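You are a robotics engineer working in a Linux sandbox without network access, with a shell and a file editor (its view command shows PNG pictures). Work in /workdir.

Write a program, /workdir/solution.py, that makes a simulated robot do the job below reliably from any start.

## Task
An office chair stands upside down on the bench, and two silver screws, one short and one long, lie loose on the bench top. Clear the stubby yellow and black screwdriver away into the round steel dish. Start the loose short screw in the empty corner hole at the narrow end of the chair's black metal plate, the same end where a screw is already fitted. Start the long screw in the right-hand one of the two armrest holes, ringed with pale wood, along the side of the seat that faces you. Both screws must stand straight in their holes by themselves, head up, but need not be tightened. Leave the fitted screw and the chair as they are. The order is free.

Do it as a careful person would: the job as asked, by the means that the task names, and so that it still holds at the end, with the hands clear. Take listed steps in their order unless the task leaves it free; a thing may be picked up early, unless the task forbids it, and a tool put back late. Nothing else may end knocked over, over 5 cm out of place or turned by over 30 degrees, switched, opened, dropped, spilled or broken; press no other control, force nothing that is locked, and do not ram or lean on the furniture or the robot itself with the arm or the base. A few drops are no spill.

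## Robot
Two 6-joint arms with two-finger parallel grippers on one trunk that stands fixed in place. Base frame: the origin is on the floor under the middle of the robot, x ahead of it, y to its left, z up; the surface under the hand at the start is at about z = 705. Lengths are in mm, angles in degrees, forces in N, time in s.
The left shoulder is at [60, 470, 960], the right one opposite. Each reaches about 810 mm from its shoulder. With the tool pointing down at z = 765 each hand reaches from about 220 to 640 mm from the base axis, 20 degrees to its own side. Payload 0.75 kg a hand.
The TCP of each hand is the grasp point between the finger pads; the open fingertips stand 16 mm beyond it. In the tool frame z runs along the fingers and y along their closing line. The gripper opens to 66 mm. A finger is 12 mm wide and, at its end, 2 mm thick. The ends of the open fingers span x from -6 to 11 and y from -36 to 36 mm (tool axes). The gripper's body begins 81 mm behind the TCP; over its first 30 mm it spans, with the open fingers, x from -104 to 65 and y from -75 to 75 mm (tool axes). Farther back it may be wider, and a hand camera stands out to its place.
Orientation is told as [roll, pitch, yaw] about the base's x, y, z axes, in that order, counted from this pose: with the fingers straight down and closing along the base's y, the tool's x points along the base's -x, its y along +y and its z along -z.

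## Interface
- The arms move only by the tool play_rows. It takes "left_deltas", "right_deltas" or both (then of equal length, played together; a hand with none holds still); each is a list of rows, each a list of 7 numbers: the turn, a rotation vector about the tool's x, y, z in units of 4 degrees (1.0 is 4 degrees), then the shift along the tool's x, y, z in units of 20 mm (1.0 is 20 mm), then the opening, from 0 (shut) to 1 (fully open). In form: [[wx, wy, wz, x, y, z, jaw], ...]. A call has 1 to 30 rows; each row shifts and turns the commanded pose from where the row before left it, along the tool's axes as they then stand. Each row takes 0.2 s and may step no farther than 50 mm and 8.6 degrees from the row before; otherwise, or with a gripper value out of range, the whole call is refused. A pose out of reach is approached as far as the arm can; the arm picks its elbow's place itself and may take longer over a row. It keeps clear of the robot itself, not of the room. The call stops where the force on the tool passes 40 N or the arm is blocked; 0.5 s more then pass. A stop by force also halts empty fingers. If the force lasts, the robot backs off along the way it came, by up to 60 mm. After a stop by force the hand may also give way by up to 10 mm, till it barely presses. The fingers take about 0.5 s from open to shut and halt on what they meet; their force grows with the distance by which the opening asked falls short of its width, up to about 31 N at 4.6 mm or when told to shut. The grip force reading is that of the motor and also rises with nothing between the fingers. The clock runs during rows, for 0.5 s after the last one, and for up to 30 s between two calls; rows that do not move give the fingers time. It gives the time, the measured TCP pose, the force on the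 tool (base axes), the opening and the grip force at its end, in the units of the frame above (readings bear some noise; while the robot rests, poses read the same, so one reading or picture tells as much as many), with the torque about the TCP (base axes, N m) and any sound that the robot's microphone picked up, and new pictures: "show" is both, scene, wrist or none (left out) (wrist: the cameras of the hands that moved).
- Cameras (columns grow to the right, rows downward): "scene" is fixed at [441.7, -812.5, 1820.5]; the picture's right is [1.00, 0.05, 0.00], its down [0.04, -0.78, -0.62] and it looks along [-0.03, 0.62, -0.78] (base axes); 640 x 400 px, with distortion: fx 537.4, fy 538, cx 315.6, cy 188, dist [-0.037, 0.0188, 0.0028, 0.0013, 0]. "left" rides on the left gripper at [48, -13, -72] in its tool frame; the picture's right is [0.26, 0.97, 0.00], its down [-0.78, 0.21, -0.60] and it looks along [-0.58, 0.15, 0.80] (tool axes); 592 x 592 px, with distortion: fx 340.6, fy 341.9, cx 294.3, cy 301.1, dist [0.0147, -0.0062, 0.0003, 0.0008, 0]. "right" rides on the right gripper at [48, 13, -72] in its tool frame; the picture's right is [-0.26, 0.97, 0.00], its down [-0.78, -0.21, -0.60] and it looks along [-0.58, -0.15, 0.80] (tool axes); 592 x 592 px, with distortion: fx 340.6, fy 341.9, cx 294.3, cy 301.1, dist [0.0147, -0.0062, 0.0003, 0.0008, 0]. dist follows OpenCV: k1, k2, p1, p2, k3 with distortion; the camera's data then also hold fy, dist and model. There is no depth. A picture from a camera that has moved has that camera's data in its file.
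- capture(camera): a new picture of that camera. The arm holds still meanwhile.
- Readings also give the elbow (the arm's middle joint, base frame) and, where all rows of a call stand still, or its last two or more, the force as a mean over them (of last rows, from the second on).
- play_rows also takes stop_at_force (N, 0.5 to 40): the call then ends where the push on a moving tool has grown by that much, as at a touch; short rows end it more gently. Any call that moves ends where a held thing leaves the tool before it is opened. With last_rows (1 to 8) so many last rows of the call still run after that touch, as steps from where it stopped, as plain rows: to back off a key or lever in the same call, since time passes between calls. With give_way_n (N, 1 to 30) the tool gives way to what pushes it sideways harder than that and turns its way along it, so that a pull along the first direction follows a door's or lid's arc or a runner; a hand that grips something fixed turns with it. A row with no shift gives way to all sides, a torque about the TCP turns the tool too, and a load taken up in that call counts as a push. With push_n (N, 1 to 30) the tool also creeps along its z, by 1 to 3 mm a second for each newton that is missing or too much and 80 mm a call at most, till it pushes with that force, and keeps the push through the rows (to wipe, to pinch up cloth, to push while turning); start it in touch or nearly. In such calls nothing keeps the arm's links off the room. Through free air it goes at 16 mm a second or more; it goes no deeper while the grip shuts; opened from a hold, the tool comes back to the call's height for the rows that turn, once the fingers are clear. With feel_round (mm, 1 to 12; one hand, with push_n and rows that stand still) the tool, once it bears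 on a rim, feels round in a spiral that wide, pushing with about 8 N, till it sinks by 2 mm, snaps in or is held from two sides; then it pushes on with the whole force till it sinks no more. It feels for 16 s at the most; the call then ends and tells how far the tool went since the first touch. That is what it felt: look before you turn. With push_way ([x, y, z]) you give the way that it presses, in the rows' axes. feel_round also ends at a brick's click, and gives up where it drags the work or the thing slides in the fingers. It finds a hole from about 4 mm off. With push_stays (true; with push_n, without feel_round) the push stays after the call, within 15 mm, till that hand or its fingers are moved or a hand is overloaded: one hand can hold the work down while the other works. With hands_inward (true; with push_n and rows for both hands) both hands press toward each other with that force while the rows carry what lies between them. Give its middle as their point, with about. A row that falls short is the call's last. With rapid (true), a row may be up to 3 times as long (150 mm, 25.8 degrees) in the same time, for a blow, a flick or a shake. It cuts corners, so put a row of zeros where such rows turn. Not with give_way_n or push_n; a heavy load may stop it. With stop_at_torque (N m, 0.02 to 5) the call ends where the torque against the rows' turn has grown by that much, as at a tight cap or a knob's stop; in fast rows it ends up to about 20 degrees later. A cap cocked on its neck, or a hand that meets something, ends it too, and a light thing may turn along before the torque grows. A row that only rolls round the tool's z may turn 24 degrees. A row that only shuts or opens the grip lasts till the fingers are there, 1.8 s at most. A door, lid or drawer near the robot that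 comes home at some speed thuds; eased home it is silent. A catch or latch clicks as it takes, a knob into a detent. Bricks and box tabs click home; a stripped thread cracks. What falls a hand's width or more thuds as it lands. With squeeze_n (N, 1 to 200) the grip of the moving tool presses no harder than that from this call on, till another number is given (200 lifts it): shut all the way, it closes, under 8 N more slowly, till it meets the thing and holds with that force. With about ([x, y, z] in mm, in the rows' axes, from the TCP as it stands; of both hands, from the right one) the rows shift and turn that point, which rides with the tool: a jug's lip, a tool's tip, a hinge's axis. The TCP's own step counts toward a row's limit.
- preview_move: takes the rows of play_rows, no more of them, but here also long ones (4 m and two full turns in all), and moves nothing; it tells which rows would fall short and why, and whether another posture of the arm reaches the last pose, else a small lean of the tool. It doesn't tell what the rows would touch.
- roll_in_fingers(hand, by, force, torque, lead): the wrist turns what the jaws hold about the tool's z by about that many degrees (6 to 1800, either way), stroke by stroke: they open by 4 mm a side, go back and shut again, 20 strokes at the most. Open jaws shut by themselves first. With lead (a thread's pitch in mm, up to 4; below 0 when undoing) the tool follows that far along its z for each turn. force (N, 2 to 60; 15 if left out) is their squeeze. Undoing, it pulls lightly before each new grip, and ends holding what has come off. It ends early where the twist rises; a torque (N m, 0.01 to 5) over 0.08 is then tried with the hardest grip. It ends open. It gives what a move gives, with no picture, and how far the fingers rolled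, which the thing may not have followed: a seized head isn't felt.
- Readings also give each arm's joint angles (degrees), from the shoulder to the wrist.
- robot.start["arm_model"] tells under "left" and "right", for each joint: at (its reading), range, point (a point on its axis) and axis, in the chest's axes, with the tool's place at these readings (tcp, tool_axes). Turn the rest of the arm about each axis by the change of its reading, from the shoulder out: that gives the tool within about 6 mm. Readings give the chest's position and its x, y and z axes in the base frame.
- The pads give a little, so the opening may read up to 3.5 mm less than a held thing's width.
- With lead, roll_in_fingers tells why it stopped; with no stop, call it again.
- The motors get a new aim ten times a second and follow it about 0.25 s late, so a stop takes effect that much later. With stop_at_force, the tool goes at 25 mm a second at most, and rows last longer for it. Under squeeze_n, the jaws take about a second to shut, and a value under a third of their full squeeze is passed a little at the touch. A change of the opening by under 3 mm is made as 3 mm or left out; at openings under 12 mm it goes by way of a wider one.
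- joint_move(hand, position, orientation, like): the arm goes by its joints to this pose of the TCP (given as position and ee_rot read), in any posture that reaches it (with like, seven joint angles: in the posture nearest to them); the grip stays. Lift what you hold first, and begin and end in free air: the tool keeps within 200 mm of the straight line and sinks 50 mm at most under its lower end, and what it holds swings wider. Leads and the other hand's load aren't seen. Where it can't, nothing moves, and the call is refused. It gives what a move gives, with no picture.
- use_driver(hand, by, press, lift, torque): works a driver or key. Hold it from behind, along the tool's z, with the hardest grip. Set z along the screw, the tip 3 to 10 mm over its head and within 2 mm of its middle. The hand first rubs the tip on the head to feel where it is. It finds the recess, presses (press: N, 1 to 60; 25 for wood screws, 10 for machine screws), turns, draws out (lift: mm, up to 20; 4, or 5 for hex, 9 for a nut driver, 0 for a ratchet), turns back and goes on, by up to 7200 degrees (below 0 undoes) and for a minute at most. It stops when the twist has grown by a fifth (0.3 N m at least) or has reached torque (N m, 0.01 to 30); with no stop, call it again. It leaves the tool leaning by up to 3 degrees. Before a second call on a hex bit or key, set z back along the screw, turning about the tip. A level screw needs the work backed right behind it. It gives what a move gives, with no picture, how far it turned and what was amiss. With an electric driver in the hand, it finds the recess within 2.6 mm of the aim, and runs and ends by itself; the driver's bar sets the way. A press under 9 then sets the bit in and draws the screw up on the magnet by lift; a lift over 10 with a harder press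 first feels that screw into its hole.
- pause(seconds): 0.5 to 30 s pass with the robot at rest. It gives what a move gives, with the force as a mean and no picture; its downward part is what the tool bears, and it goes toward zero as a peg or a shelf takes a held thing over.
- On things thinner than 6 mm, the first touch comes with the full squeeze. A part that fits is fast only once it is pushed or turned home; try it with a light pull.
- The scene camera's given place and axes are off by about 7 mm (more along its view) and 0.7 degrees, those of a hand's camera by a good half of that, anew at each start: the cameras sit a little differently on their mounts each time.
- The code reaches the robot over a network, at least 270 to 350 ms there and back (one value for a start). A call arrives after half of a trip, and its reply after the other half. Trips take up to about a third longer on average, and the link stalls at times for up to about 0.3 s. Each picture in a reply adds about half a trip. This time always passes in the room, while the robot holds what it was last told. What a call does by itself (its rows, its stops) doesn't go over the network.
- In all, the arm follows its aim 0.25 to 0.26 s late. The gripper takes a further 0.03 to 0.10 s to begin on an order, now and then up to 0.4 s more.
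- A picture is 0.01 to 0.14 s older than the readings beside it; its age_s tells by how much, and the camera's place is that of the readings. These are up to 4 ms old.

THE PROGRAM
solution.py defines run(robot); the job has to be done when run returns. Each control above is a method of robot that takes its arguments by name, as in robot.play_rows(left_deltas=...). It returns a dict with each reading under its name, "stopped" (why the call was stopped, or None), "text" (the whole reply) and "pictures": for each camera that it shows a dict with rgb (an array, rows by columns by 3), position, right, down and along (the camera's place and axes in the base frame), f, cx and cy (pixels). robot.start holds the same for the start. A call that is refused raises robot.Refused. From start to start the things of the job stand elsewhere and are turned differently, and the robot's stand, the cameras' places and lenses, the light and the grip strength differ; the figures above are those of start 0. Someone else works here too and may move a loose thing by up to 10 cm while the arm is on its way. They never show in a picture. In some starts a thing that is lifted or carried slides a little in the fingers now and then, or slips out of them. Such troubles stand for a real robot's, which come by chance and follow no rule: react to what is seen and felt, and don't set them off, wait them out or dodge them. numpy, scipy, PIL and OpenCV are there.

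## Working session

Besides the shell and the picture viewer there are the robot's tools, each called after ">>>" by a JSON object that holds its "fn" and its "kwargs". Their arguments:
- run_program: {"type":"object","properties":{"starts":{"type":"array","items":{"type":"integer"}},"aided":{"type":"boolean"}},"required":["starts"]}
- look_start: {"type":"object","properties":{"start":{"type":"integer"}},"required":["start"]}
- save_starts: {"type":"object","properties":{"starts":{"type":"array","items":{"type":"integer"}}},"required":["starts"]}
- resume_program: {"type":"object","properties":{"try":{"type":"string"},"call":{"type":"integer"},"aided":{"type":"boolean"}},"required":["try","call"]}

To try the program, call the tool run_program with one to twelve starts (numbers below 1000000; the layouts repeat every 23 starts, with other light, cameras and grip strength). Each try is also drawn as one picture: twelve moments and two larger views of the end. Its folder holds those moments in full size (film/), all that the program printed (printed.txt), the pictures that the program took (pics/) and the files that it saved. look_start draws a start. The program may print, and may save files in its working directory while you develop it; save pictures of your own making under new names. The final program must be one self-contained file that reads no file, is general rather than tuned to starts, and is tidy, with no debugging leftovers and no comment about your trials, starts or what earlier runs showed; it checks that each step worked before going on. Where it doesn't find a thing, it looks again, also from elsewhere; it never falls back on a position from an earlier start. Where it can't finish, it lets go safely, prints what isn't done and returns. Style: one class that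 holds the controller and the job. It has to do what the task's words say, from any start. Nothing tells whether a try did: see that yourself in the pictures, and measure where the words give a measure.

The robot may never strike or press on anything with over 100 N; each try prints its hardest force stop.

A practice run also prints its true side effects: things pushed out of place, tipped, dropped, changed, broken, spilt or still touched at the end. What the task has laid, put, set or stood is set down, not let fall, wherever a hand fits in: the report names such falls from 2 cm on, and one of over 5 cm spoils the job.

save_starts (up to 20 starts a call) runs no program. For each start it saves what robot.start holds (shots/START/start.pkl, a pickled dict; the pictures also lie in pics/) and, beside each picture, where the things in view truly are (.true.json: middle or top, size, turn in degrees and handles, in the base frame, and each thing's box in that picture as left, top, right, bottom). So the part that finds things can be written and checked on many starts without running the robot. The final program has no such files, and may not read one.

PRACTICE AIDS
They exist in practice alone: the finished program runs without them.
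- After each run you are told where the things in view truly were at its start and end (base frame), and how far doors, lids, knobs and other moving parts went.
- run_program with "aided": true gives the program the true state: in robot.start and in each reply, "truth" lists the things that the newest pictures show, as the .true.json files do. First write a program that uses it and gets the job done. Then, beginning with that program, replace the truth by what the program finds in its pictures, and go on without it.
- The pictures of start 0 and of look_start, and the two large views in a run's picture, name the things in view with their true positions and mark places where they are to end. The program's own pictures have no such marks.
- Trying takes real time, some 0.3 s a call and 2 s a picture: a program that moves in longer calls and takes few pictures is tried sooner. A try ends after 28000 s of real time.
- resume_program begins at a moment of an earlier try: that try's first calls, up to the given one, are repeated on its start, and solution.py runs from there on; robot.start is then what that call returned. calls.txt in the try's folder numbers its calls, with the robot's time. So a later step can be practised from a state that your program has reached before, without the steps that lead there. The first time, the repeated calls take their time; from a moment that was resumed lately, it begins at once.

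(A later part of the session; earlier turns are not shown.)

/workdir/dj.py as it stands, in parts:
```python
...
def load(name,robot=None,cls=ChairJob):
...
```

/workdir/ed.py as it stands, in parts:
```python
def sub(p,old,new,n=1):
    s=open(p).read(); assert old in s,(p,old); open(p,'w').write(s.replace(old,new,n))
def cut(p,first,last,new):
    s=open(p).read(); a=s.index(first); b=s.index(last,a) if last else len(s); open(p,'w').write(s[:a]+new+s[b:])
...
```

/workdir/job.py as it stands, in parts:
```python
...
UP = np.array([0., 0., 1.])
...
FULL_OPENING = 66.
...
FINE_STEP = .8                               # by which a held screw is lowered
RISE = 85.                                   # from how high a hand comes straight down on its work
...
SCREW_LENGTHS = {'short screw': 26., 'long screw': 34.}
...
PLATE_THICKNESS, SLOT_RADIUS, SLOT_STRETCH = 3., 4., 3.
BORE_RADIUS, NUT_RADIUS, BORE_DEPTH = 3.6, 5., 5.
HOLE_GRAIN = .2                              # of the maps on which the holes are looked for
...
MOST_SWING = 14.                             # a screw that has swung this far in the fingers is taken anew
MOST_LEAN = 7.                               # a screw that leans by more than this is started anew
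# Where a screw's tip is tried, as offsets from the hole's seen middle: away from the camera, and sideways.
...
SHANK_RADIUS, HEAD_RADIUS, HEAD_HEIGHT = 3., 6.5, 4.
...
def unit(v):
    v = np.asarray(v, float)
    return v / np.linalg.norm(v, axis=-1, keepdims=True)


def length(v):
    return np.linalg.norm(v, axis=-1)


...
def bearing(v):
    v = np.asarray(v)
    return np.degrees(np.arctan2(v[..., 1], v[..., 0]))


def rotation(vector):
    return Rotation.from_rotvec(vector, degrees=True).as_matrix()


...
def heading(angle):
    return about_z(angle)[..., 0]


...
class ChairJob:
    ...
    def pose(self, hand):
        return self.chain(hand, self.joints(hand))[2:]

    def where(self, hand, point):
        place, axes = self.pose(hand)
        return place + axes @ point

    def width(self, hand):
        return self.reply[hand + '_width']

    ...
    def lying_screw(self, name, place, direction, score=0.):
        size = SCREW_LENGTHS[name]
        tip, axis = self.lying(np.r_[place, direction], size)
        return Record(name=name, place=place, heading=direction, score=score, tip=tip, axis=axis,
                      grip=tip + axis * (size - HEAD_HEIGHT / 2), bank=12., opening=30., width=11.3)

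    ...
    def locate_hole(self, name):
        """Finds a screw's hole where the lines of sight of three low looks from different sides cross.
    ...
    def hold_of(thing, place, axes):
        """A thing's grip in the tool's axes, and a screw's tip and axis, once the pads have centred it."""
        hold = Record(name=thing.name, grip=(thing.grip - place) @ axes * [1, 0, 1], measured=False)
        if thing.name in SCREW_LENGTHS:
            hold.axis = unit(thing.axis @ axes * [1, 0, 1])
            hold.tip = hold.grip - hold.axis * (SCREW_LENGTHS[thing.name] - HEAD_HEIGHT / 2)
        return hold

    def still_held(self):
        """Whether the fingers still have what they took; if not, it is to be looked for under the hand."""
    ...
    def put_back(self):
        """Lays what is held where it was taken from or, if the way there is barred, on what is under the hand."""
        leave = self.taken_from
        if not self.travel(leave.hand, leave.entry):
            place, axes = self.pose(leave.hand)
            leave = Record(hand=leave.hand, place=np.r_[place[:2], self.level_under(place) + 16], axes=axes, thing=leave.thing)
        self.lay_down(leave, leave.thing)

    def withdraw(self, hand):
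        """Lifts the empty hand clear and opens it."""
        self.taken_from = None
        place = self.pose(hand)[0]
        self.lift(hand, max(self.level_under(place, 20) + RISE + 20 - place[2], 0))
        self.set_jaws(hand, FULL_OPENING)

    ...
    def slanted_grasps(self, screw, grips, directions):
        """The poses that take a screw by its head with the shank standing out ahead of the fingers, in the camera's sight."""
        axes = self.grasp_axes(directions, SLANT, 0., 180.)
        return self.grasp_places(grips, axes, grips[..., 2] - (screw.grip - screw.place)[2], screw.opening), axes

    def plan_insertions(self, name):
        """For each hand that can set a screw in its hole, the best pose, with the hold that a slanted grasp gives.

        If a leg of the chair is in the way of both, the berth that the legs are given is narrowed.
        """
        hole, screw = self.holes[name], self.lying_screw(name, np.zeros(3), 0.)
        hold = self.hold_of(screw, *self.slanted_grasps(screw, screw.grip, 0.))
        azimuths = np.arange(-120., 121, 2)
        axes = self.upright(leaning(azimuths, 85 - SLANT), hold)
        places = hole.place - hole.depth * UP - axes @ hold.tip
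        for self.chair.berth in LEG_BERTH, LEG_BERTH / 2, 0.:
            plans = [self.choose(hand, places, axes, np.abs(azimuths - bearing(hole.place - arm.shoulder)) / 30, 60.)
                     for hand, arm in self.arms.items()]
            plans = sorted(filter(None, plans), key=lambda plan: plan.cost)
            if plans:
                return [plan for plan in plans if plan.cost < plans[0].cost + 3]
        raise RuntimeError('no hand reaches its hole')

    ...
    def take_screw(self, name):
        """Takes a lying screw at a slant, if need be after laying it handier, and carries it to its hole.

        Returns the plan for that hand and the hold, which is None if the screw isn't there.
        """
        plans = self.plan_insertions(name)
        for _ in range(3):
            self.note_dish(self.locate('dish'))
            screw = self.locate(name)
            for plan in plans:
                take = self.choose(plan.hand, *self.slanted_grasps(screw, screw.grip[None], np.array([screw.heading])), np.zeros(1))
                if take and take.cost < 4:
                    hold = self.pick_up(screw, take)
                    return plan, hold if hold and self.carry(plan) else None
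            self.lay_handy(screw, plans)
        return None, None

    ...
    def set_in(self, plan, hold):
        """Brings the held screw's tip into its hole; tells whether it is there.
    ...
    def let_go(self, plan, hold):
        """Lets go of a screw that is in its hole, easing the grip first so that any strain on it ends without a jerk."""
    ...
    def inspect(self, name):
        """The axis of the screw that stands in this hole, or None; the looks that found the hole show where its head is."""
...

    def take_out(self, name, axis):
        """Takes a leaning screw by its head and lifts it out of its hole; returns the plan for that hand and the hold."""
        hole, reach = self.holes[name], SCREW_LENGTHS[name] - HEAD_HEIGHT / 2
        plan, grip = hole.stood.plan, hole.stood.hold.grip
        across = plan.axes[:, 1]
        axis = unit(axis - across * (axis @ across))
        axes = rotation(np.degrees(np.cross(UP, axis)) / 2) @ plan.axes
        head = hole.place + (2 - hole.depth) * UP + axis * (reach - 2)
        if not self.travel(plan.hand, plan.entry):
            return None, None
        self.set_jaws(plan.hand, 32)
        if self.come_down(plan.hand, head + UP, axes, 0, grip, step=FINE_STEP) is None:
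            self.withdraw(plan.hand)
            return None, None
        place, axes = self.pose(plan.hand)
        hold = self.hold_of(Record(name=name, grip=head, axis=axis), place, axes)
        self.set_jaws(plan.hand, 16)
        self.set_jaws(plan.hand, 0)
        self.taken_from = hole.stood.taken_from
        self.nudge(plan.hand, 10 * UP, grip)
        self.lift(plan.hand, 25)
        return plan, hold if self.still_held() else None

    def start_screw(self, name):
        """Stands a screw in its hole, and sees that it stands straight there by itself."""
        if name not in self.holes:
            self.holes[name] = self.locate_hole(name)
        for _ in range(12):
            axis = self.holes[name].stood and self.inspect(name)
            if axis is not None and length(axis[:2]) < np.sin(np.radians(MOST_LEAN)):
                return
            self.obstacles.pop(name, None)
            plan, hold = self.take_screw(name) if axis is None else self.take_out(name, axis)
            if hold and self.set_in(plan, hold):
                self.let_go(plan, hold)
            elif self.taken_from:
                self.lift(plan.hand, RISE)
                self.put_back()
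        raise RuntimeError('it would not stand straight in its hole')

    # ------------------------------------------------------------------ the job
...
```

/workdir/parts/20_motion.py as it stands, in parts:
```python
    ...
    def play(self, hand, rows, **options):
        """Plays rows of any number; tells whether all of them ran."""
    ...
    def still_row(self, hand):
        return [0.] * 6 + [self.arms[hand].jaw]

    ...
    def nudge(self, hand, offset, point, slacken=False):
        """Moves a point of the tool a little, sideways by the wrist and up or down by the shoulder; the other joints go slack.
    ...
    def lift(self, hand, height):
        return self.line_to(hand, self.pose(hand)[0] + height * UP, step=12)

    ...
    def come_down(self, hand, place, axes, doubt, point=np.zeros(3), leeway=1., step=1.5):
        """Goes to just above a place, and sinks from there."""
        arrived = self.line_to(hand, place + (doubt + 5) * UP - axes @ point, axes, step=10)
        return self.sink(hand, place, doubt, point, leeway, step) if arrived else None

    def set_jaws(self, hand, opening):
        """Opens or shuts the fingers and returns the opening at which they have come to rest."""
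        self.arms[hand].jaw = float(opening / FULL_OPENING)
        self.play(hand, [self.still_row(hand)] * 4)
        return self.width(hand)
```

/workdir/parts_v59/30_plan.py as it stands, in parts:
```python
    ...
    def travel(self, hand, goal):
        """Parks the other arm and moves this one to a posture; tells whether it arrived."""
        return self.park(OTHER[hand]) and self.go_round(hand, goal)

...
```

```bash
cd /workdir; grep -n "REST_LEAN\|BORE_TURN" -r parts_v59; sed -n '/def ease/,/def inspect/p' parts_v59/70_screws.py; sed -n '/def rest_on_wall/,/def ease/p' parts_v59/70_screws.py; ls runs | tail -20; cat ov.sh; cat rl.sh; ls *.py | wc -l
```

```text
parts_v59/70_screws.py:129:        hole, walls = self.holes[hold.name], self.chair.heading + BORE_TURN
parts_v59/70_screws.py:131:        goal = hole.place + corner * SCREW_LENGTHS[hold.name] * np.radians(REST_LEAN)
parts_v59/00_head.py:51:BORE_RADIUS, NUT_RADIUS, BORE_DEPTH, BORE_TURN = 3.6, 5., 5., -12.
parts_v59/00_head.py:54:REST_LEAN = 3.5                              # at this angle a screw is left to rest on the wall of its hole
    def ease(self, hand):
        """Eases the grip by steps, so that a strain on what it holds ends without a jerk."""
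        for squeeze in 14, 8, 4:
            self.play(hand, [self.still_row(hand)] * 4, squeeze_n=squeeze)

    def settle(self, hand, hold):
        self.ease(hand)
        self.rest_on_wall(hand, hold)

    def let_go(self, plan, hold):
        """Opens the fingers on a screw that is in its hole, and draws them back from it."""
        hand, hole = plan.hand, self.holes[hold.name]
        hole.stood = Record(plan=plan, hold=hold, taken_from=self.taken_from)
        self.settle(hand, hold)
        self.set_jaws(hand, 26)
        self.play(hand, [self.still_row(hand)], squeeze_n=200)
        self.lift(hand, 30)
        self.withdraw(hand)
        self.last_seen[hold.name] = hole.place
        self.obstacles[hold.name] = hole.place + (SCREW_LENGTHS[hold.name] - hole.depth) * UP, 2 * HEAD_RADIUS

    def inspect(self, name):
    def rest_on_wall(self, hand, hold):
        """Draws the head of a screw that hangs in its hole a little toward the robot, as it hardly balances on its tip."""
        hole, walls = self.holes[hold.name], self.chair.heading + BORE_TURN
        corner = heading(walls + 45 + 90 * ((bearing(-self.pose(hand)[1][:, 2]) - walls) // 90))
        goal = hole.place + corner * SCREW_LENGTHS[hold.name] * np.radians(REST_LEAN)
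        for _ in range(3):
            miss = (goal - self.where(hand, hold.grip)) * [1, 1, 0]
            if length(miss) < .6:
                return
            self.nudge(hand, miss * min(.7, 1 / length(miss)), hold.grip)
            self.play(hand, [self.still_row(hand)])

    def ease(self, hand):
050_start3
051_start9
052_start1
053_start1
054_start1
055_start25
055_start26
055_start28
055_start32
056_start28
057_start28
058_start28
059_start1
059_start13
059_start6
059_start7
060_start1
060_start13
060_start17
060_start5
# compact overview: one token per event
python3 - $1 ${2:-0} ${3:-99999} <<'P'
import sys,re
out='';lo,hi=int(sys.argv[2]),int(sys.argv[3]);call=0;n=0
for l in open(sys.argv[1]+'/log.txt'):
    m=re.search(r'@(\d+)',l); call=int(m.group(1)) if m else call; l=l.strip()
    if not lo<=call<=hi: continue
    if l.startswith('>start_screw'): out+='\n[%s @%d]'%(l.split()[1],call)
    elif l.startswith('>clear_driver'): out+='\n[driver @%d]'%call
    elif l.startswith('>lay_handy'): out+=' handy'
    elif l.startswith('pick_up ='): out+=' pickNONE@%d'%call if '= None' in l else ' pick'
    elif l.startswith('carry = False'): out+=' carryFALSE@%d'%call
    elif l.startswith('>set_in'): n=0; c0=call
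    elif l.startswith('sink['): n+=1
    elif l.startswith('set_in ='): out+=' %s(%d)@%d-%d'%('IN' if 'True' in l else 'MISS',n,c0,call)
    elif l.startswith('put_back'): out+=' back'
    elif l.startswith('>take_out'): out+=' out'
    elif l.startswith('inspect ='):
        m=re.search(r'\[(.*?),(.*?),',l); out+=' see%s'%('%.0f'%(57.3*(float(m.group(1))**2+float(m.group(2))**2)**.5) if m else 'NONE')
    elif l.startswith('TRUTH'):
        m=re.search(r'\(\[(.*?)\], (\d+)',l); out+='/t%s'%(m.group(2) if int(m.group(2))<23 and float(m.group(1).split(',')[2])<798 else m.group(2)+'['+m.group(1).replace('.0','').replace(' ','')+']') if m else ''
    elif l.startswith('!!'): out+=' %s@%d'%(l[:22],call)
    elif l.startswith('ATTEMPT') and not l.endswith('None'): out+=' FAIL:'+l.split(')',1)[1]
    elif l.startswith('The ') or 'Error' in l: out+='\n'+l
print(out)
P
grep -E "^ *(>take_out|set_in =|inspect =|TRUTH|ERR|!!|pick_up =|>lay_handy|put_back|Trace|[A-Za-z]*Error|REL|NAME|take_out =)" $1/log.txt | sed "s/name=[a-z]* screw //; s/'[a-z]* screw', //; s/take_out = .*\(None\|}\)\] @/take_out \1 @/; s/grip=.*}//" | tr -s ' ' | cut -c1-${2:-100}
98
```

```bash
cd /workdir; for r in runs/059_*; do echo $r; sh rl.sh $r | head -60; done
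```

```text
runs/059_start1
 pick_up = {name=screwdriver @71 35s
NAME short screw
 >lay_handy @170
 !!STOP stopped in row 2 (right hand): the force on the tool passed its limit at 40 N (the readings 
 pick_up = None @194 34s
ERR the short screw was not found
runs/059_start13
 pick_up = {name=screwdriver @68 35s
NAME short screw
 pick_up = { @143 33s
set_in = False @351 348s
put_back = None @377 33s
 pick_up = { @413 35s
set_in = False @428 19s
put_back = None @449 31s
 pick_up = { @484 35s
set_in = True @583 147s
REL A in head [0.7,-0.,18.6] tip [0.1,-0.2,-5.4] ([582.0, -14.0, 801.0], 1)
REL A eased head [1.,-0.2,18.8] tip [0.4,-0.4,-5.2] ([582.0, -15.0, 801.0], 1)
REL A open head [0.2,-0.2,17.6] tip [-0.5,-0.5,-6.3] ([582.0, -15.0, 801.0], 0)
inspect = None @602 20s
TRUTH [([582.0, -15.0, 801.0], 0)]
 pick_up = None @669 43s
inspect = None @677 27s
TRUTH [([582.0, -15.0, 801.0], 0)]
 pick_up = None @690 14s
inspect = None @697 24s
TRUTH [([582.0, -15.0, 801.0], 0)]
 >lay_handy @705
ERR no hand can move the short screw
runs/059_start6
 pick_up = {name=screwdriver @67 36s
NAME long screw
 >lay_handy @114
 pick_up = { @143 43s
 pick_up = { @202 38s
set_in = True @275 119s
REL A in head [0.2,0.6,29.1] tip [-0.8,0.6,-2.8] ([459.0, -116.0, 799.0], 1)
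REL A eased head [0.5,0.6,28.8] tip [-0.5,0.5,-3.2] ([459.0, -115.0, 799.0], 1)
REL A open head [0.3,1.,28.2] tip [-0.8,1.,-3.7] ([459.0, -116.0, 797.0], 4)
inspect = [-0.05,0.03,1.] @294 18s
TRUTH [([459.0, -116.0, 797.0], 4)]
>take_out long screw @294
take_out } @319 24s
set_in = True @387 87s
REL B in head [-1.2,1.,29.5] tip [-1.9,0.8,-2.5] ([459.0, -116.0, 799.0], 4)
REL B eased head [-2.4,1.8,27.1] tip [-3.4,1.6,-4.9] ([458.0, -117.0, 797.0], 9)
REL B open head [-2.1,1.4,27.3] tip [-3.,1.1,-4.7] ([458.0, -117.0, 797.0], 9)
inspect = [-0.11,-0.03,0.99] @410 16s
TRUTH [([458.0, -117.0, 797.0], 9)]
>take_out long screw @410
take_out } @431 22s
set_in = True @511 102s
REL C in head [-0.7,1.1,29.6] tip [-0.4,0.6,-2.4] ([459.0, -116.0, 799.0], 3)
REL C eased head [-1.1,1.2,28.6] tip [-0.9,0.6,-3.4] ([459.0, -116.0, 798.0], 4)
REL C open head [-1.6,1.4,27.8] tip [-1.4,1.,-4.2] ([459.0, -117.0, 797.0], 6)
inspect = [-0.06,-0.08,0.99] @530 16s
TRUTH [([459.0, -117.0, 797.0], 6)]
>take_out long screw @530
take_out } @553 26s
set_in = True @631 111s
REL A in head [0.8,0.1,29.6] tip [-0.2,0.4,-2.3] ([460.0, -115.0, 799.0], 2)
REL A eased head [0.1,0.4,28.2] tip [-1.,0.9,-3.8] ([460.0, -115.0, 798.0], 2)
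REL A open head [0.,0.3,27.9] tip [-1.1,0.9,-4.1] ([464.0, -112.0, 796.0], 19)
inspect = [0.24,0.18,0.95] @650 18s
TRUTH [([464.0, -112.0, 796.0], 19)]
>take_out long screw @650
take_out } @675 27s
set_in = True @741 93s
REL B in head [0.6,0.7,29.7] tip [-0.1,0.5,-2.3] ([459.0, -115.0, 800.0], 0)
REL B eased head [-1.2,0.6,27.3] tip [-2.4,0.4,-4.6] ([459.0, -116.0, 797.0], 4)
REL B open head [-1.7,1.1,26.5] tip [-3.,0.9,-5.5] ([457.0, -116.0, 797.0], 10)
inspect = [-0.17,-0.04,0.98] @766 18s
TRUTH [([457.0, -116.0, 797.0], 10)]
>take_out long screw @766
take_out } @785 24s
set_in = True @877 138s
REL C in head [-0.1,0.8,29.3] tip [-0.7,1.1,-2.7] ([459.0, -115.0, 799.0], 1)
REL C eased head [-2.,1.5,26.1] tip [-3.1,1.9,-5.9] ([459.0, -116.0, 797.0], 2)
REL C open head [-2.2,1.6,25.9] tip [-3.2,2.,-6.1] ([459.0, -116.0, 797.0], 1)
inspect = [-0.12,0.02,0.99] @902 16s
TRUTH [([459.0, -116.0, 797.0], 1)]
>take_out long screw @902
take_out } @926 27s
set_in = True @1047 141s
REL A in head [-1.,0.1,29.7] tip [-1.7,0.3,-2.3] ([459.0, -117.0, 799.0], 5)
REL A eased head [-1.4,0.5,28.1] tip [-2.3,0.8,-3.8] ([459.0, -117.0, 798.0], 6)
REL A open head [-1.8,0.7,27.7] tip [-2.7,0.9,-4.2] ([459.0, -117.0, 797.0], 8)
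inspect = [-0.06,-0.11,0.99] @1066 13s
TRUTH [([459.0, -117.0, 797.0], 8)]
>take_out long screw @1066
runs/059_start7
 pick_up = {name=screwdriver @64 34s
NAME long screw
 >lay_handy @111
 pick_up = { @139 43s
 pick_up = { @195 29s
set_in = True @284 143s
REL A in head [-0.1,1.,29.2] tip [-0.3,0.9,-2.8] ([509.0, -65.0, 799.0], 1)
REL A eased head [-1.1,1.2,27.3] tip [-1.4,1.2,-4.7] ([509.0, -66.0, 797.0], 1)
REL A open head [-1.2,1.2,27.] tip [-1.6,1.1,-5.] ([509.0, -66.0, 797.0], 1)
inspect = [-0.09,-0.05,0.99] @303 20s
TRUTH [([509.0, -66.0, 797.0], 1)]
>take_out long screw @303
take_out } @330 31s
set_in = True @437 140s
REL B in head [-0.6,0.5,29.] tip [-1.,0.7,-3.] ([510.0, -65.0, 798.0], 3)
REL B eased head [-2.2,0.9,26.7] tip [-2.8,1.3,-5.3] ([509.0, -65.0, 797.0], 0)
REL B open head [-2.2,1.,26.6] tip [-3.,1.3,-5.4] ([509.0, -65.0, 797.0], 0)
inspect = [0.,0.03,1.] @462 18s
TRUTH [([509.0, -65.0, 797.0], 0)]
>take_out long screw @462
take_out } @486 29s
set_in = True @562 107s
REL C in head [-0.8,0.2,27.7] tip [-1.5,0.2,-4.3] ([510.0, -66.0, 797.0], 3)
REL C eased head [-1.7,0.8,25.2] tip [-2.6,1.,-6.8] ([509.0, -67.0, 797.0], 5)
REL C open head [-1.4,0.8,25.3] tip [-2.3,0.8,-6.7] ([509.0, -67.0, 797.0], 6)
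inspect = [-0.05,-0.09,0.99] @583 19s
TRUTH [([509.0, -67.0, 797.0], 6)]
>take_out long screw @583
take_out } @606 30s
set_in = True @685 109s
REL A in head [-0.7,0.5,29.5] tip [-0.6,0.5,-2.5] ([510.0, -66.0, 799.0], 2)
REL A eased head [-0.8,0.6,29.] tip [-0.8,0.7,-3.] ([509.0, -66.0, 799.0], 2)
REL A open head [-0.9,0.7,28.8] tip [-0.8,0.7,-3.2] ([509.0, -66.0, 797.0], 3)
inspect = [-0.03,-0.07,1.] @704 19s
TRUTH [([509.0, -66.0, 797.0], 3)]
>take_out long screw @704
take_out } @732 34s
set_in = True @796 100s
REL B in head [-0.8,0.5,29.3] tip [-1.1,1.,-2.7] ([510.0, -65.0, 799.0], 1)
REL B eased head [-2.6,1.3,26.4] tip [-3.3,1.9,-5.6] ([509.0, -66.0, 797.0], 6)
REL B open head [-2.7,1.5,26.1] tip [-3.3,2.,-5.9] ([508.0, -68.0, 796.0], 14)
inspect = [-0.09,-0.2,0.98] @821 22s
TRUTH [([508.0, -68.0, 796.0], 14)]
>take_out long screw @821
take_out } @850 44s
set_in = True @912 83s
REL C in head [0.9,0.9,29.7] tip [-0.,1.1,-2.3] ([509.0, -65.0, 799.0], 1)
REL C eased head [-2.5,1.2,24.6] tip [-4.1,1.7,-7.4] ([509.0, -67.0, 797.0], 6)
REL C open head [-2.4,1.1,24.6] tip [-3.9,1.5,-7.4] ([508.0, -67.0, 797.0], 8)
inspect = [-0.09,-0.09,0.99] @937 15s
TRUTH [([508.0, -67.0, 797.0], 8)]
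>take_out long screw @937
take_out } @955 21s
set_in = True @1037 90s
REL A in head [-1.3,0.9,28.9] tip [-1.2,0.9,-3.1] ([509.0, -66.0, 798.0], 0)
REL A eased head [-1.6,0.6,28.2] tip [-1.6,0.9,-3.8] ([509.0, -65.0, 798.0], 0)
REL A open head [-1.5,0.9,27.7] tip [-1.4,1.1,-4.3] ([509.0, -66.0, 797.0], 4)
inspect = [-0.04,-0.08,1.] @1056 16s
TRUTH [([509.0, -66.0, 797.0], 4)]
>take_out long screw @1056
```

```bash
cd /workdir; for r in 060_start17 060_start5 060_start1 060_start13; do echo $r; grep -E "^ *(>start_screw|inspect =|TRUTH|plan_insertions)" runs/$r/log.txt | sed "s/'[a-z]* screw', //" | tr -s ' ' | cut -c1-150 | paste -sd' ' | sed 's/ >start/\n>start/g; s/ inspect/\n inspect/g' | head -40; done
```

```text
060_start17
>start_screw short screw @209  plan_insertions = [{hand=left place=[633.9,180.9,812.1] cost=1.51 entry=[34.6,43.2,72.7,-51.2,34.2,72.5]}] @216 0s 
 inspect = [-0.06,0.05,1.] @346 16s TRUTH [([640.0, 181.0, 793.0], 2)]
>start_screw long screw @346  plan_insertions = [{hand=right place=[503.7,33.,819.3] cost=0.88 entry=[55.8,47.2,64.7,-49.1,34.1,67.2]}, {hand=left place=[503.4,37.4,819.3] cost=1.  plan_insertions = [{hand=right place=[503.7,33.,819.3] cost=0.88 entry=[55.8,47.2,64.7,-49.1,34.1,67.2]}, {hand=left place=[503.4,37.4,819.3] cost=1.  plan_insertions = [{hand=right place=[503.7,33.,819.3] cost=0.88 entry=[55.8,47.2,64.7,-49.1,34.1,67.2]}, {hand=left place=[503.4,37.4,819.3] cost=1. 
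 inspect = [-0.01,-0.18,0.98] @718 22s TRUTH [([510.0, 32.0, 797.0], 10)] 
 inspect = [-0.14,0.05,0.99] @837 21s TRUTH [([508.0, 36.0, 797.0], 8)] 
 inspect = [0.19,0.03,0.98] @996 25s TRUTH [([513.0, 35.0, 797.0], 11)] 
 inspect = [-0.16,0.07,0.98] @1305 24s TRUTH [([508.0, 36.0, 797.0], 10)] 
 inspect = [0.12,-0.24,0.96] @1422 24s TRUTH [([512.0, 31.0, 796.0], 17)] 
 inspect = [0.09,-0.24,0.97] @1577 26s TRUTH [([512.0, 31.0, 796.0], 15)] 
 inspect = [-0.13,0.23,0.97] @1702 24s TRUTH [([508.0, 38.0, 796.0], 15)] 
 inspect = [-0.03,0.05,1.] @1828 25s TRUTH [([509.0, 36.0, 797.0], 1)]
>start_screw short screw @1832 
 inspect = [-0.06,0.03,1.] @1840 21s TRUTH [([640.0, 181.0, 793.0], 2)]
>start_screw long screw @1840 
 inspect = [-0.01,0.05,1.] @1848 27s TRUTH [([509.0, 36.0, 797.0], 1)]
060_start5
>start_screw short screw @111  plan_insertions = [{hand=right place=[577.1,-189.5,816.9] cost=6.60 entry=[42.9,56.9,44.9,-47.6,84.1,100.7]}] @119 0s 
 inspect = [0.18,0.11,0.98] @361 27s TRUTH [([583.0, -184.0, 793.0], 14)] 
 inspect = [0.19,-0.06,0.98] @584 26s TRUTH [([583.0, -185.0, 793.0], 13)] 
 inspect = [0.21,0.06,0.98] @693 25s TRUTH [([583.0, -184.0, 793.0], 14)] 
 inspect = [0.2,0.06,0.98] @789 24s TRUTH [([583.0, -184.0, 793.0], 13)] 
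 inspect = [0.,0.3,0.95] @869 27s TRUTH [([581.0, -181.0, 792.0], 17)] 
 inspect = [0.06,0.28,0.96] @1016 27s TRUTH [([582.0, -182.0, 792.0], 16)] 
 inspect = [0.22,0.08,0.97] @1044 23s TRUTH [([583.0, -184.0, 792.0], 15)] 
 inspect = [0.22,0.1,0.97] @1065 23s TRUTH [([583.0, -184.0, 792.0], 15)] 
 inspect = None @1104 25s TRUTH [([573.0, -200.0, 793.0], 81)]  plan_insertions = [{hand=right place=[576.7,-187.4,819.] cost=6.82 entry=[43.1,57.1,44.1,-47.5,84.7,100.4]}] @1104 0s
>start_screw long screw @1108  plan_insertions = [{hand=right place=[379.1,-204.4,823.6] cost=0.64 entry=[49.5,6.3,136.2,-112.,22.3,132.2]}] @1116 0s  plan_insertions = [{hand=right place=[377.6,-203.8,823.5] cost=0.63 entry=[49.8,6.3,136.3,-111.7,22.5,132.2]}] @1408 0s 
 inspect = [-0.1,0.15,0.98] @1545 24s TRUTH [([384.0, -192.0, 797.0], 11)] 
 inspect = [0.21,0.13,0.97] @1582 23s TRUTH [([389.0, -193.0, 796.0], 16)] 
 inspect = [0.2,0.12,0.97] @1703 22s TRUTH [([389.0, -192.0, 796.0], 15)] 
 inspect = [0.18,0.07,0.98] @2170 21s TRUTH [([389.0, -194.0, 796.0], 13)] 
 inspect = [0.21,0.03,0.98] @2547 19s TRUTH [([389.0, -194.0, 796.0], 14)] 
 inspect = [0.19,-0.08,0.98] @2970 21s TRUTH [([389.0, -195.0, 796.0], 13)] 
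 inspect = [-0.03,-0.22,0.98] @3007 23s TRUTH [([386.0, -197.0, 797.0], 11)] 
 inspect = [-0.13,-0.17,0.98] @3139 17s TRUTH [([384.0, -197.0, 797.0], 11)] 
 inspect = [0.2,-0.07,0.98] @3249 20s TRUTH [([389.0, -195.0, 796.0], 13)] 
 inspect = None @3605 20s TRUTH [([376.0, -200.0, 790.0], 84)]  plan_insertions = [{hand=right place=[392.5,-200.4,817.8] cost=0.93 entry=[50.7,10.1,132.2,-102.8,26.4,128.4]}] @3605 0s
>start_screw short screw @3807 
 inspect = None @3815 23s TRUTH [([573.0, -199.0, 793.0], 81)]  plan_insertions = [{hand=right place=[576.7,-187.4,819.] cost=6.82 entry=[43.1,57.1,44.1,-47.5,84.7,100.4]}] @3815 0s
>start_screw long screw @3819 
 inspect = [0.01,-0.08,1.] @3826 22s TRUTH [([386.0, -195.0, 797.0], 1)]
060_start1
>start_screw short screw @115  plan_insertions = [{hand=left place=[587.5,80.5,813.2] cost=1.30 entry=[29.1,45.2,68.4,48.,34.5,-67.8]}] @124 0s 
 inspect = [0.16,0.08,0.98] @386 22s TRUTH [([593.0, 81.0, 793.0], 12)] 
 inspect = [0.1,-0.23,0.97] @427 22s TRUTH [([593.0, 77.0, 792.0], 18)] 
 inspect = [0.08,-0.26,0.96] @581 22s TRUTH [([593.0, 77.0, 792.0], 19)] 
 inspect = [0.14,0.,0.99] @718 21s TRUTH [([593.0, 80.0, 793.0], 11)] 
 inspect = [0.09,-0.27,0.96] @845 21s TRUTH [([593.0, 77.0, 792.0], 19)] 
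 inspect = [0.14,-0.03,0.99] @1269 21s TRUTH [([593.0, 80.0, 793.0], 9)] 
 inspect = [-0.01,0.15,0.99] @1433 22s TRUTH [([591.0, 82.0, 793.0], 9)] 
 inspect = [0.15,0.02,0.99] @1525 22s TRUTH [([593.0, 80.0, 793.0], 11)] 
 inspect = [0.07,-0.28,0.96] @1566 20s TRUTH [([593.0, 77.0, 792.0], 20)] 
 inspect = [0.1,-0.11,0.99] @1687 18s TRUTH [([593.0, 79.0, 793.0], 8)] 
 inspect = [0.12,-0.17,0.98] @1994 21s TRUTH [([593.0, 78.0, 793.0], 14)]
>start_screw long screw @2139  plan_insertions = [{hand=left place=[451.1,-65.5,820.1] cost=0.92 entry=[61.5,45.9,66.9,-51.,34.7,70.3]}, {hand=right place=[455.7,-75.5,820.1] cost= 
 inspect = [0.09,0.17,0.98] @2374 21s TRUTH [([461.0, -62.0, 797.0], 12)] 
 inspect = [0.11,-0.28,0.95] @2405 22s TRUTH [([463.0, -69.0, 796.0], 20)] 
 inspect = [0.15,-0.03,0.99] @2534 22s TRUTH [([463.0, -65.0, 797.0], 8)] 
 inspect = [0.19,0.13,0.97] @2823 24s TRUTH [([464.0, -63.0, 796.0], 17)] 
 inspect = [0.2,-0.03,0.98] @2956 20s TRUTH [([463.0, -65.0, 797.0], 12)] 
 inspect = [-0.01,0.07,1.] @2983 21s TRUTH [([460.0, -64.0, 797.0], 3)]
>start_screw short screw @2987 
 inspect = [-0.07,0.19,0.98] @2996 24s TRUTH [([590.0, 82.0, 793.0], 12)] 
 inspect = [0.14,-0.02,0.99] @3117 23s TRUTH [([593.0, 80.0, 793.0], 10)] 
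 inspect = [0.09,-0.28,0.95] @3160 21s TRUTH [([593.0, 77.0, 792.0], 19)] 
 inspect = [0.16,0.05,0.99] @3308 17s TRUTH [([593.0, 81.0, 793.0], 11)] 
 inspect = [0.11,-0.24,0.97] @3343 18s TRUTH [([593.0, 77.0, 792.0], 18)] 
 inspect = [0.16,-0.08,0.98] @3675 18s TRUTH [([593.0, 79.0, 793.0], 11)] 
 inspect = [-0.03,0.13,0.99] @4029 18s TRUTH [([591.0, 81.0, 793.0], 6)] 
 inspect = [0.14,-0.09,0.99] @4067 25s TRUTH [([593.0, 79.0, 793.0], 10)] 
 inspect = [0.14,-0.16,0.98] @4109 22s TRUTH [([593.0, 78.0, 793.0], 11)] 
 inspect = [0.08,-0.27,0.96] @4138 25s TRUTH [([593.0, 77.0, 792.0], 19)] 
 inspect = [0.16,-0.3,0.94] @4169 20s TRUTH [([593.0, 77.0, 793.0], 22)] 
 inspect = [0.09,-0.42,0.9] @4205 24s TRUTH [([594.0, 75.0, 793.0], 30)]
>start_screw long screw @4328 
 inspect = [-0.,0.06,1.] @4335 22s TRUTH [([460.0, -64.0, 797.0], 3)]
>start_screw short screw @4339 
 inspect = [0.08,-0.31,0.95] @4348 27s TRUTH [([593.0, 77.0, 792.0], 20)] 
 inspect = [0.16,0.02,0.99] @4461 17s TRUTH [([593.0, 80.0, 793.0], 11)] 
 inspect = [0.11,-0.25,0.96] @4502 20s TRUTH [([593.0, 77.0, 792.0], 17)] 
 inspect = [0.19,-0.03,0.98] @4863 23s TRUTH [([593.0, 80.0, 793.0], 12)] 
 inspect = [0.13,-0.25,0.96] @4903 23s TRUTH [([593.0, 77.0, 792.0], 18)] 
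060_start13
>start_screw short screw @109  plan_insertions = [{hand=right place=[586.5,-24.4,812.2] cost=2.31 entry=[46.,51.3,56.8,-38.,34.1,52.7]}, {hand=left place=[587.9,-17.9,812.2] cost=3 
 inspect = [-0.,0.1,0.99] @241 20s TRUTH [([591.0, -19.0, 793.0], 4)]
>start_screw long screw @241  plan_insertions = [{hand=right place=[454.9,-167.5,818.8] cost=0.97 entry=[49.,20.4,114.6,-84.,30.2,112.5]}] @248 0s 
 inspect = [-0.11,-0.04,0.99] @466 16s TRUTH [([458.0, -166.0, 797.0], 6)]
>start_screw short screw @470 
 inspect = [0.01,0.11,0.99] @477 25s TRUTH [([591.0, -19.0, 793.0], 4)]
>start_screw long screw @477 
 inspect = [-0.11,-0.02,0.99] @484 22s TRUTH [([458.0, -166.0, 797.0], 6)]
```

```bash
cd /workdir; for r in 060_start17 060_start5 060_start1; do echo $r; grep -E "^ *(HOLD|set_in = True|inspect =|sink\[)" runs/$r/log.txt | grep -B2 -A1 "set_in = True" | grep -v "^--" | sed 's/set_in = True//; s/ [0-9]*s$//' | tr -s ' ' | paste -d' ' - - - - | cut -c1-200 | head -12; done
```

```text
060_start17
 HOLD [19.8,-1.9,28.3] [-0.72,0.08,-0.69] true tilt 1 c [8.8,-2.,18.9]  sink[[640.8,181.3,783.8]] = [640.2,181.9,781.4] @332  @332  inspect = [-0.06,0.05,1.] @346
 HOLD [27.,3.4,31.4] [-0.76,-0.11,-0.64] true tilt 2 c [12.4,0.5,21.6]  sink[[508.9,36.1,784.6]] = [508.,36.7,782.3] @703  @703  inspect = [-0.01,-0.18,0.98] @718
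 HOLD [27.8,1.2,31.2] [-0.77,-0.04,-0.64] true tilt 3 c [13.5,-0.1,20.4]  sink[[509.1,36.,784.3]] = [507.1,37.4,780.8] @822  @822  inspect = [-0.14,0.05,0.99] @837
 HOLD [28.2,-0.3,33.4] [-0.72,0.01,-0.7] true tilt 1 c [14.3,-1.2,20.7]  sink[[510.1,36.1,783.]] = [509.1,36.8,780.6] @981  @981  inspect = [0.19,0.03,0.98] @996
 HOLD [33.3,0.1,26.9] [-0.87,-0.,-0.5] true tilt 7 c [17.6,-0.7,20.9]  sink[[506.2,36.7,785.2]] = [505.5,37.4,782.5] @1290  @1290  inspect = [-0.16,0.07,0.98] @1305
 HOLD [28.5,-0.7,34.5] [-0.7,0.02,-0.72] true tilt 2 c [15.,-2.,23.9]  sink[[509.3,36.3,784.4]] = [508.8,36.9,782.] @1407  @1407  inspect = [0.12,-0.24,0.96] @1422
 HOLD [31.6,0.4,31.5] [-0.8,-0.01,-0.6] true tilt 1 c [16.3,-1.1,22.]  sink[[509.4,36.3,783.7]] = [509.,36.9,781.4] @1562  @1562  inspect = [0.09,-0.24,0.97] @1577
 HOLD [33.5,0.4,32.4] [-0.8,-0.01,-0.6] true tilt 1 c [18.8,-1.,20.3]  sink[[511.7,35.9,782.6]] = [511.3,35.4,780.1] @1687  @1687  inspect = [-0.13,0.23,0.97] @1702
 HOLD [30.7,-1.8,36.9] [-0.69,0.06,-0.72] true tilt 2 c [17.8,-1.6,21.3]  sink[[512.5,35.7,781.5]] = [511.6,36.7,779.1] @1813  @1813  inspect = [-0.03,0.05,1.] @1828
060_start5
 HOLD [21.,-4.4,27.9] [-0.72,0.18,-0.67] true tilt 3 c [20.5,2.3,18.9]  sink[[581.3,-193.,790.]] = [580.6,-193.2,787.6] @345  @345  inspect = [0.18,0.11,0.98] @361
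 HOLD [21.6,-2.3,27.6] [-0.75,0.1,-0.66] true tilt 4 c [19.7,3.6,17.7]  sink[[581.3,-193.2,789.8]] = [580.2,-193.1,786.3] @568  @568  inspect = [0.19,-0.06,0.98] @584
 HOLD [23.3,-0.2,27.1] [-0.81,0.01,-0.59] true tilt 1 c [20.5,5.5,16.]  sink[[581.7,-193.6,789.6]] = [581.1,-194.1,787.1] @677  @677  inspect = [0.21,0.06,0.98] @693
 HOLD [22.2,-1.3,27.9] [-0.77,0.06,-0.64] true tilt 3 c [20.2,4.4,17.4]  sink[[581.7,-193.8,789.4]] = [581.8,-193.9,786.7] @773  @773  inspect = [0.2,0.06,0.98] @789
 HOLD [23.1,-1.2,28.8] [-0.76,0.05,-0.64] true tilt 13 c [23.2,4.8,15.8]  sink[[581.5,-193.1,789.9]] = [580.9,-194.,787.6] @853  @853  inspect = [0.,0.3,0.95] @869
 HOLD [24.6,0.,29.2] [-0.78,-0.,-0.63] true tilt 3 c [22.2,4.9,20.2]  sink[[580.6,-192.,790.6]] = [580.2,-192.,788.4] @1000  @1000  inspect = [0.06,0.28,0.96] @1016
 HOLD [26.3,-5.7,31.] [-0.76,0.18,-0.63] true tilt 2 c [12.9,3.,25.5]  sink[[384.8,-201.4,787.1]] = [383.1,-202.7,784.5] @1530  @1530  inspect = [-0.1,0.15,0.98] @1545
 HOLD [29.4,-0.7,28.] [-0.85,0.02,-0.53] true tilt 3 c [14.7,6.2,23.]  sink[[386.,-201.1,786.8]] = [384.5,-201.3,783.9] @1688  @1688  inspect = [0.2,0.12,0.97] @1703
 HOLD [31.,4.8,24.6] [-0.89,-0.15,-0.42] true tilt 7 c [16.,9.3,18.5]  sink[[388.,-201.2,786.3]] = [388.1,-201.6,784.] @2155  @2155  inspect = [0.18,0.07,0.98] @2170
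 HOLD [33.1,-1.2,29.8] [-0.87,0.04,-0.48] true tilt 8 c [19.5,6.6,19.6]  sink[[392.3,-199.3,784.5]] = [392.5,-200.2,781.9] @2532  @2532  inspect = [0.21,0.03,0.98] @2547
 HOLD [34.6,-0.6,33.] [-0.85,0.02,-0.53] true tilt 6 c [20.6,7.1,19.5]  sink[[394.,-199.9,783.4]] = [393.5,-200.6,781.2] @2955  @2955  inspect = [0.19,-0.08,0.98] @2970
 HOLD [30.9,1.4,40.7] [-0.7,-0.04,-0.71] true tilt 3 c [19.1,7.8,21.9]  sink[[393.1,-200.,781.]] = [391.5,-201.,777.4] @3124  @3124  inspect = [-0.13,-0.17,0.98] @3139
060_start1
 HOLD [19.4,0.2,27.5] [-0.73,-0.01,-0.69] true tilt 2 c [13.4,3.1,15.7]  sink[[590.1,75.1,786.]] = [590.3,75.4,782.8] @370  @370  inspect = [0.16,0.08,0.98] @386
 HOLD [21.3,-0.2,25.3] [-0.8,0.01,-0.6] true tilt 4 c [13.9,2.7,15.8]  sink[[590.1,76.7,786.3]] = [589.6,75.9,783.9] @565  @565  inspect = [0.08,-0.26,0.96] @581
 HOLD [21.5,-0.3,24.8] [-0.82,0.01,-0.57] true tilt 4 c [13.1,3.2,16.3]  sink[[589.9,76.2,786.2]] = [588.5,77.2,783.2] @702  @702  inspect = [0.14,0.,0.99] @718
 HOLD [19.9,-0.2,26.4] [-0.74,0.01,-0.67] true tilt 6 c [12.9,3.4,17.]  sink[[589.9,76.3,786.6]] = [589.7,76.,783.6] @829  @829  inspect = [0.09,-0.27,0.96] @845
 HOLD [21.,0.3,25.8] [-0.79,-0.01,-0.61] true tilt 1 c [13.1,3.8,17.2]  sink[[589.7,76.3,786.2]] = [589.7,76.9,782.5] @1252  @1252  inspect = [0.14,-0.03,0.99] @1269
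 HOLD [20.4,-0.5,26.1] [-0.77,0.02,-0.64] true tilt 2 c [12.9,3.,17.1]  sink[[589.8,77.,786.3]] = [589.1,77.1,783.8] @1417  @1417  inspect = [-0.01,0.15,0.99] @1433
 HOLD [18.9,-1.2,30.4] [-0.66,0.05,-0.75] true tilt 3 c [14.3,1.9,18.1]  sink[[590.5,74.4,785.6]] = [590.8,74.3,782.6] @1509  @1509  inspect = [0.15,0.02,0.99] @1525
 HOLD [22.6,1.,25.9] [-0.83,-0.04,-0.56] true tilt 4 c [15.1,3.6,16.3]  sink[[590.9,75.3,786.]] = [590.8,75.5,783.6] @1671  @1671  inspect = [0.1,-0.11,0.99] @1687
 HOLD [21.3,0.,30.] [-0.74,-0.,-0.68] true tilt 4 c [15.3,3.,17.8]  sink[[590.6,74.2,785.7]] = [590.,74.5,780.5] @1978  @1978  inspect = [0.12,-0.17,0.98] @1994
 HOLD [23.9,0.1,26.9] [-0.81,-0.,-0.59] true tilt 3 c [16.8,3.8,15.]  sink[[590.4,75.9,785.7]] = [589.,77.5,781.8] @2131  @2131  sink[[274.3,90.,721.]] = [274.,90.1,720.1] @2180
 HOLD [27.7,-1.4,32.1] [-0.77,0.04,-0.63] true tilt 2 c [13.4,4.6,22.9]  sink[[457.3,-68.8,784.8]] = [455.8,-68.,781.9] @2359  @2359  inspect = [0.09,0.17,0.98] @2374
 HOLD [31.,1.3,30.2] [-0.84,-0.04,-0.55] true tilt 4 c [15.2,5.6,22.]  sink[[458.5,-69.3,784.2]] = [458.5,-69.3,781.9] @2518  @2518  inspect = [0.15,-0.03,0.99] @2534
```

```bash
cd /workdir; grep -n "    def " parts_v46/70_screws.py; sed -n '/def straighten/,/def start_screw/p' parts_v46/70_screws.py; ls runs | grep -E "^04[4-9]"; cat ed.py; cat mk.sh
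```

```text
4:    def upright(axes, hold):
8:    def slanted_grasps(self, screw, grips, directions):
13:    def plan_insertions(self, name):
31:    def lay_handy(self, screw, plans):
51:    def take_screw(self, name):
64:    def hover(self, plan, hold, spot):
85:    def steer_over(self, hand, target):
95:    def set_in(self, plan, hold):
134:    def let_go(self, name, pose):
145:    def inspect(self, name):
159:    def insert(self, name):
168:    def straighten(self, name, axis):
190:    def start_screw(self, name):
208:    def attempt(self, step, *arguments):
218:    def work(self):
    def straighten(self, name, axis):
        """Takes a leaning screw by its head again and stands it up.

        A loose screw hardly balances on its tip. So it is first leant right over, which moves the tip to the far
        side of the hole, and then swung back to just past upright, where it rests on the wall.
        """
        pose, reach = self.holes[name].stood, SCREW_LENGTHS[name] - HEAD_HEIGHT / 2
        hand, forward, lean = pose.hand, heading(bearing(pose.axes[:, 2])), axis * [reach, reach, 0]
        if not self.travel(hand, pose.entry):
            return
        self.set_jaws(hand, 36)
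        place = self.come_down(hand, pose.place + lean + UP, pose.axes, 0, step=FINE_STEP)
        if place is not None:
            self.set_jaws(hand, 0)
            upright = place - lean
            upright += np.cross(UP, forward) * ((pose.place - upright) @ np.cross(UP, forward))
            walls = self.chair.heading + BORE_TURN
            corner = heading(walls + 45 + 90 * ((bearing(axis) - walls) // 90))
            for angle in FULL_LEAN, -REST_LEAN:
                self.steer_over(hand, upright + corner * reach * np.radians(angle))
        self.let_go(name, pose)

    def start_screw(self, name):
044_start3
045_start3
046_start1
046_start14
046_start2
046_start3
046_start4
046_start9
047_start3
048_start3
049_start3
def sub(p,old,new,n=1):
    s=open(p).read(); assert old in s,(p,old); open(p,'w').write(s.replace(old,new,n))
def cut(p,first,last,new):
    s=open(p).read(); a=s.index(first); b=s.index(last,a) if last else len(s); open(p,'w').write(s[:a]+new+s[b:])
H,K,M,P,C,F,S,T=['parts/%s.py'%n for n in ('00_head','10_kin','20_motion','30_plan','40_cam','50_find','60_steps','70_screws')]
cat /workdir/parts/*.py > /workdir/job.py
```

```bash
cd /workdir; grep -c "carry = False" runs/0[45]*/log.txt runs/06*/log.txt 2>/dev/null | grep -v ":0"; echo; grep -c "carry = True" runs/0[45]*/log.txt runs/06*/log.txt 2>/dev/null | awk -F: '{s+=$2} END {print s}'; grep -n "slip\|slid" runs/0[456]*/*.txt | grep -v log.txt | head; ls runs/060_start1 | head -20; python3 -c "
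from dj import *
j=load('runs/060_start1/at_c370.pkl')
s=j.lying_screw('short screw',np.zeros(3),0.); print(j.hold_of(s,*j.slanted_grasps(s,s.grip,0.)))
s=j.lying_screw('long screw',np.zeros(3),0.); print(j.hold_of(s,*j.slanted_grasps(s,s.grip,0.)))
print(j.chair.heading, j.cur[1])
"
```

```text
117
at_c115.pkl
at_c1252.pkl
at_c1296.pkl
at_c1417.pkl
at_c1453.pkl
at_c1509.pkl
at_c1591.pkl
at_c160.pkl
at_c1671.pkl
at_c1718.pkl
at_c1978.pkl
at_c2014.pkl
at_c2131.pkl
at_c2139.pkl
at_c2251.pkl
at_c2359.pkl
at_c2433.pkl
at_c2518.pkl
at_c2557.pkl
at_c2807.pkl
namespace(name='short screw', grip=array([ 2.38, -0.  , 11.29]), measured=False, axis=array([-0.74, -0.  , -0.68]), tip=array([20.03,  0.  , 27.55]))
namespace(name='long screw', grip=array([ 2.38, -0.  , 11.33]), measured=False, axis=array([-0.76, -0.  , -0.65]), tip=array([26.74,  0.  , 32.09]))
-1 namespace(name='short screw', grip=array([ 1.89, -0.  , 11.04]), measured=True, axis=array([-0.73, -0.01, -0.69]), tip=array([19.35,  0.22, 27.51]))
```

```bash
cd /workdir; cp -r parts parts_v60; python3 - <<'E'
from ed import *
sub(H,"BORE_RADIUS, NUT_RADIUS, BORE_DEPTH = 3.6, 5., 5.","BORE_RADIUS, NUT_RADIUS, BORE_DEPTH, BORE_TURN = 3.6, 5., 5., -12.")
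sub(H,"MOST_LEAN = 7. ","REST_LEAN = 2.5                              # by this much a screw is leant on each of two walls of its hole\nMOST_LEAN = 7. ")
sub(T,"""            if plans:
                return [plan""","""            for plan in plans:
                plan.grip = hold.grip
            if plans:
                return [plan""")
cut(T,"    def let_go(","    def inspect(",'''    def let_go(self, plan, hold):
        """Lets go of a screw that is in its hole.

        The grip is eased first, so that any strain on the screw ends without a jerk. As it hardly balances on its
        tip, its head is then drawn a little toward the hand, where it rests in a corner of the hole.
        """
        hand, hole = plan.hand, self.holes[hold.name]
        if not hole.stood:
            turn = self.chair.heading + BORE_TURN
            walls = heading(turn + 90 * ((bearing(-plan.axes[:, 2]) - turn) // 90 + np.arange(2)))
            hole.stood = Record(plan=plan, place=hole.place, taken_from=self.taken_from, walls=walls, leans=np.full(2, REST_LEAN))
        for squeeze in 14, 8, 4:
            self.play(hand, [self.still_row(hand)] * 4, squeeze_n=squeeze)
        goal = hole.place + SCREW_LENGTHS[hold.name] * np.radians(hole.stood.leans) @ hole.stood.walls
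        for _ in range(5):
            miss = (goal - self.where(hand, hold.grip)) * [1, 1, 0]
            if length(miss) < .6:
                break
            self.nudge(hand, miss * min(.7, 1 / length(miss)), hold.grip)
            self.play(hand, [self.still_row(hand)])
        self.set_jaws(hand, 26)
        self.play(hand, [self.still_row(hand)], squeeze_n=200)
        self.lift(hand, 30)
        self.withdraw(hand)
        self.last_seen[hold.name] = hole.place
        self.obstacles[hold.name] = hole.place + (SCREW_LENGTHS[hold.name] - hole.depth) * UP, 2 * HEAD_RADIUS

''')
cut(T,"    def take_out(","    # -----",'''    def take_out(self, name, axis):
        """Takes a leaning screw by its head and lifts it out of its hole; returns the plan for that hand and the hold.

        The way it leans tells how much more or less its head is to be drawn aside the next time.
        """
        hole, reach = self.holes[name], SCREW_LENGTHS[name] - HEAD_HEIGHT / 2
        stood, plan, hand = hole.stood, hole.stood.plan, hole.stood.plan.hand
        stood.leans = np.clip(stood.leans + np.clip((REST_LEAN - np.degrees(stood.walls @ axis)) / 3, -2, 1.5), 0, 6)
        hole.place, across = stood.place, plan.axes[:, 1]
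        axis = unit(axis - across * (axis @ across))
        axes = rotation(np.degrees(np.cross(UP, axis)) / 2) @ plan.axes
        head = hole.place + (2 - hole.depth) * UP + axis * (reach - 2)
        if not self.travel(hand, plan.entry):
            return None, None
        self.set_jaws(hand, 44)
        rest = self.come_down(hand, head + UP, axes, 0, plan.grip, .7, FINE_STEP)
        if rest is not None and length(rest - head) < 4:
            hold = self.hold_of(Record(name=name, grip=head, axis=axis), *self.pose(hand))
            self.set_jaws(hand, 0, 4)
            if abs(self.set_jaws(hand, 0) / stood.taken_from.thing.width - 1) < .2:
                self.taken_from = stood.taken_from
                self.nudge(hand, 10 * UP, plan.grip)
                self.lift(hand, 25)
                return plan, hold if self.still_held() else None
            self.set_jaws(hand, 0, 4)
            self.set_jaws(hand, 26)
        self.withdraw(hand)
        return None, None

    def start_screw(self, name):
        """Stands a screw in its hole, and sees that it stands straight there by itself."""
        if name not in self.holes:
            self.holes[name] = self.locate_hole(name)
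        hole = self.holes[name]
        for _ in range(12):
            axis = hole.stood and self.inspect(name)
            if axis is not None and length(axis[:2]) < np.sin(np.radians(MOST_LEAN)):
                return
            self.obstacles.pop(name, None)
            plan, hold = self.take_screw(name) if axis is None else self.take_out(name, axis)
            if hold and axis is None:
                hole.stood = None
            if hold and self.set_in(plan, hold):
                self.let_go(plan, hold)
            elif self.taken_from:
                self.lift(plan.hand, RISE)
                self.put_back()
        raise RuntimeError('it would not stand straight in its hole')

''')
cut(M,"    def set_jaws(",None,'''    def set_jaws(self, hand, opening, squeeze=200):
        """Opens or shuts the fingers, with no more than the squeeze; returns the opening at which they have come to rest."""
        self.arms[hand].jaw = float(opening / FULL_OPENING)
        self.play(hand, [self.still_row(hand)] * 4, squeeze_n=squeeze)
        return self.width(hand)

''')
sub(T,"            self.play(hand, [self.still_row(hand)] * 4, squeeze_n=squeeze)\n","            self.set_jaws(hand, 0, squeeze)\n")
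sub(T,"""        self.set_jaws(hand, 26)
        self.play(hand, [self.still_row(hand)], squeeze_n=200)
        self.lift(hand, 30)""","""        self.set_jaws(hand, 26, 4)
        self.lift(hand, 30)""")
sub(T,"""            self.set_jaws(hand, 0, 4)
            self.set_jaws(hand, 26)
""","""            self.set_jaws(hand, 0, 4)
            self.set_jaws(hand, 26, 4)
""")
E
sh mk.sh; tail -5 parts/20_motion.py; head -3 parts/30_plan.py; grep -n "TRUTH" runs/060_start1/log.txt | head -2
```

```text
        """Opens or shuts the fingers, with no more than the squeeze; returns the opening at which they have come to rest."""
        self.arms[hand].jaw = float(opening / FULL_OPENING)
        self.play(hand, [self.still_row(hand)] * 4, squeeze_n=squeeze)
        return self.width(hand)

    # ------------------------------------------------------------------ keeping clear

    def balls(self, hand, joints):
118:TRUTH [('short screw', [593.0, 81.0, 793.0], 12)]
135:TRUTH [('short screw', [593.0, 77.0, 792.0], 18)]
```

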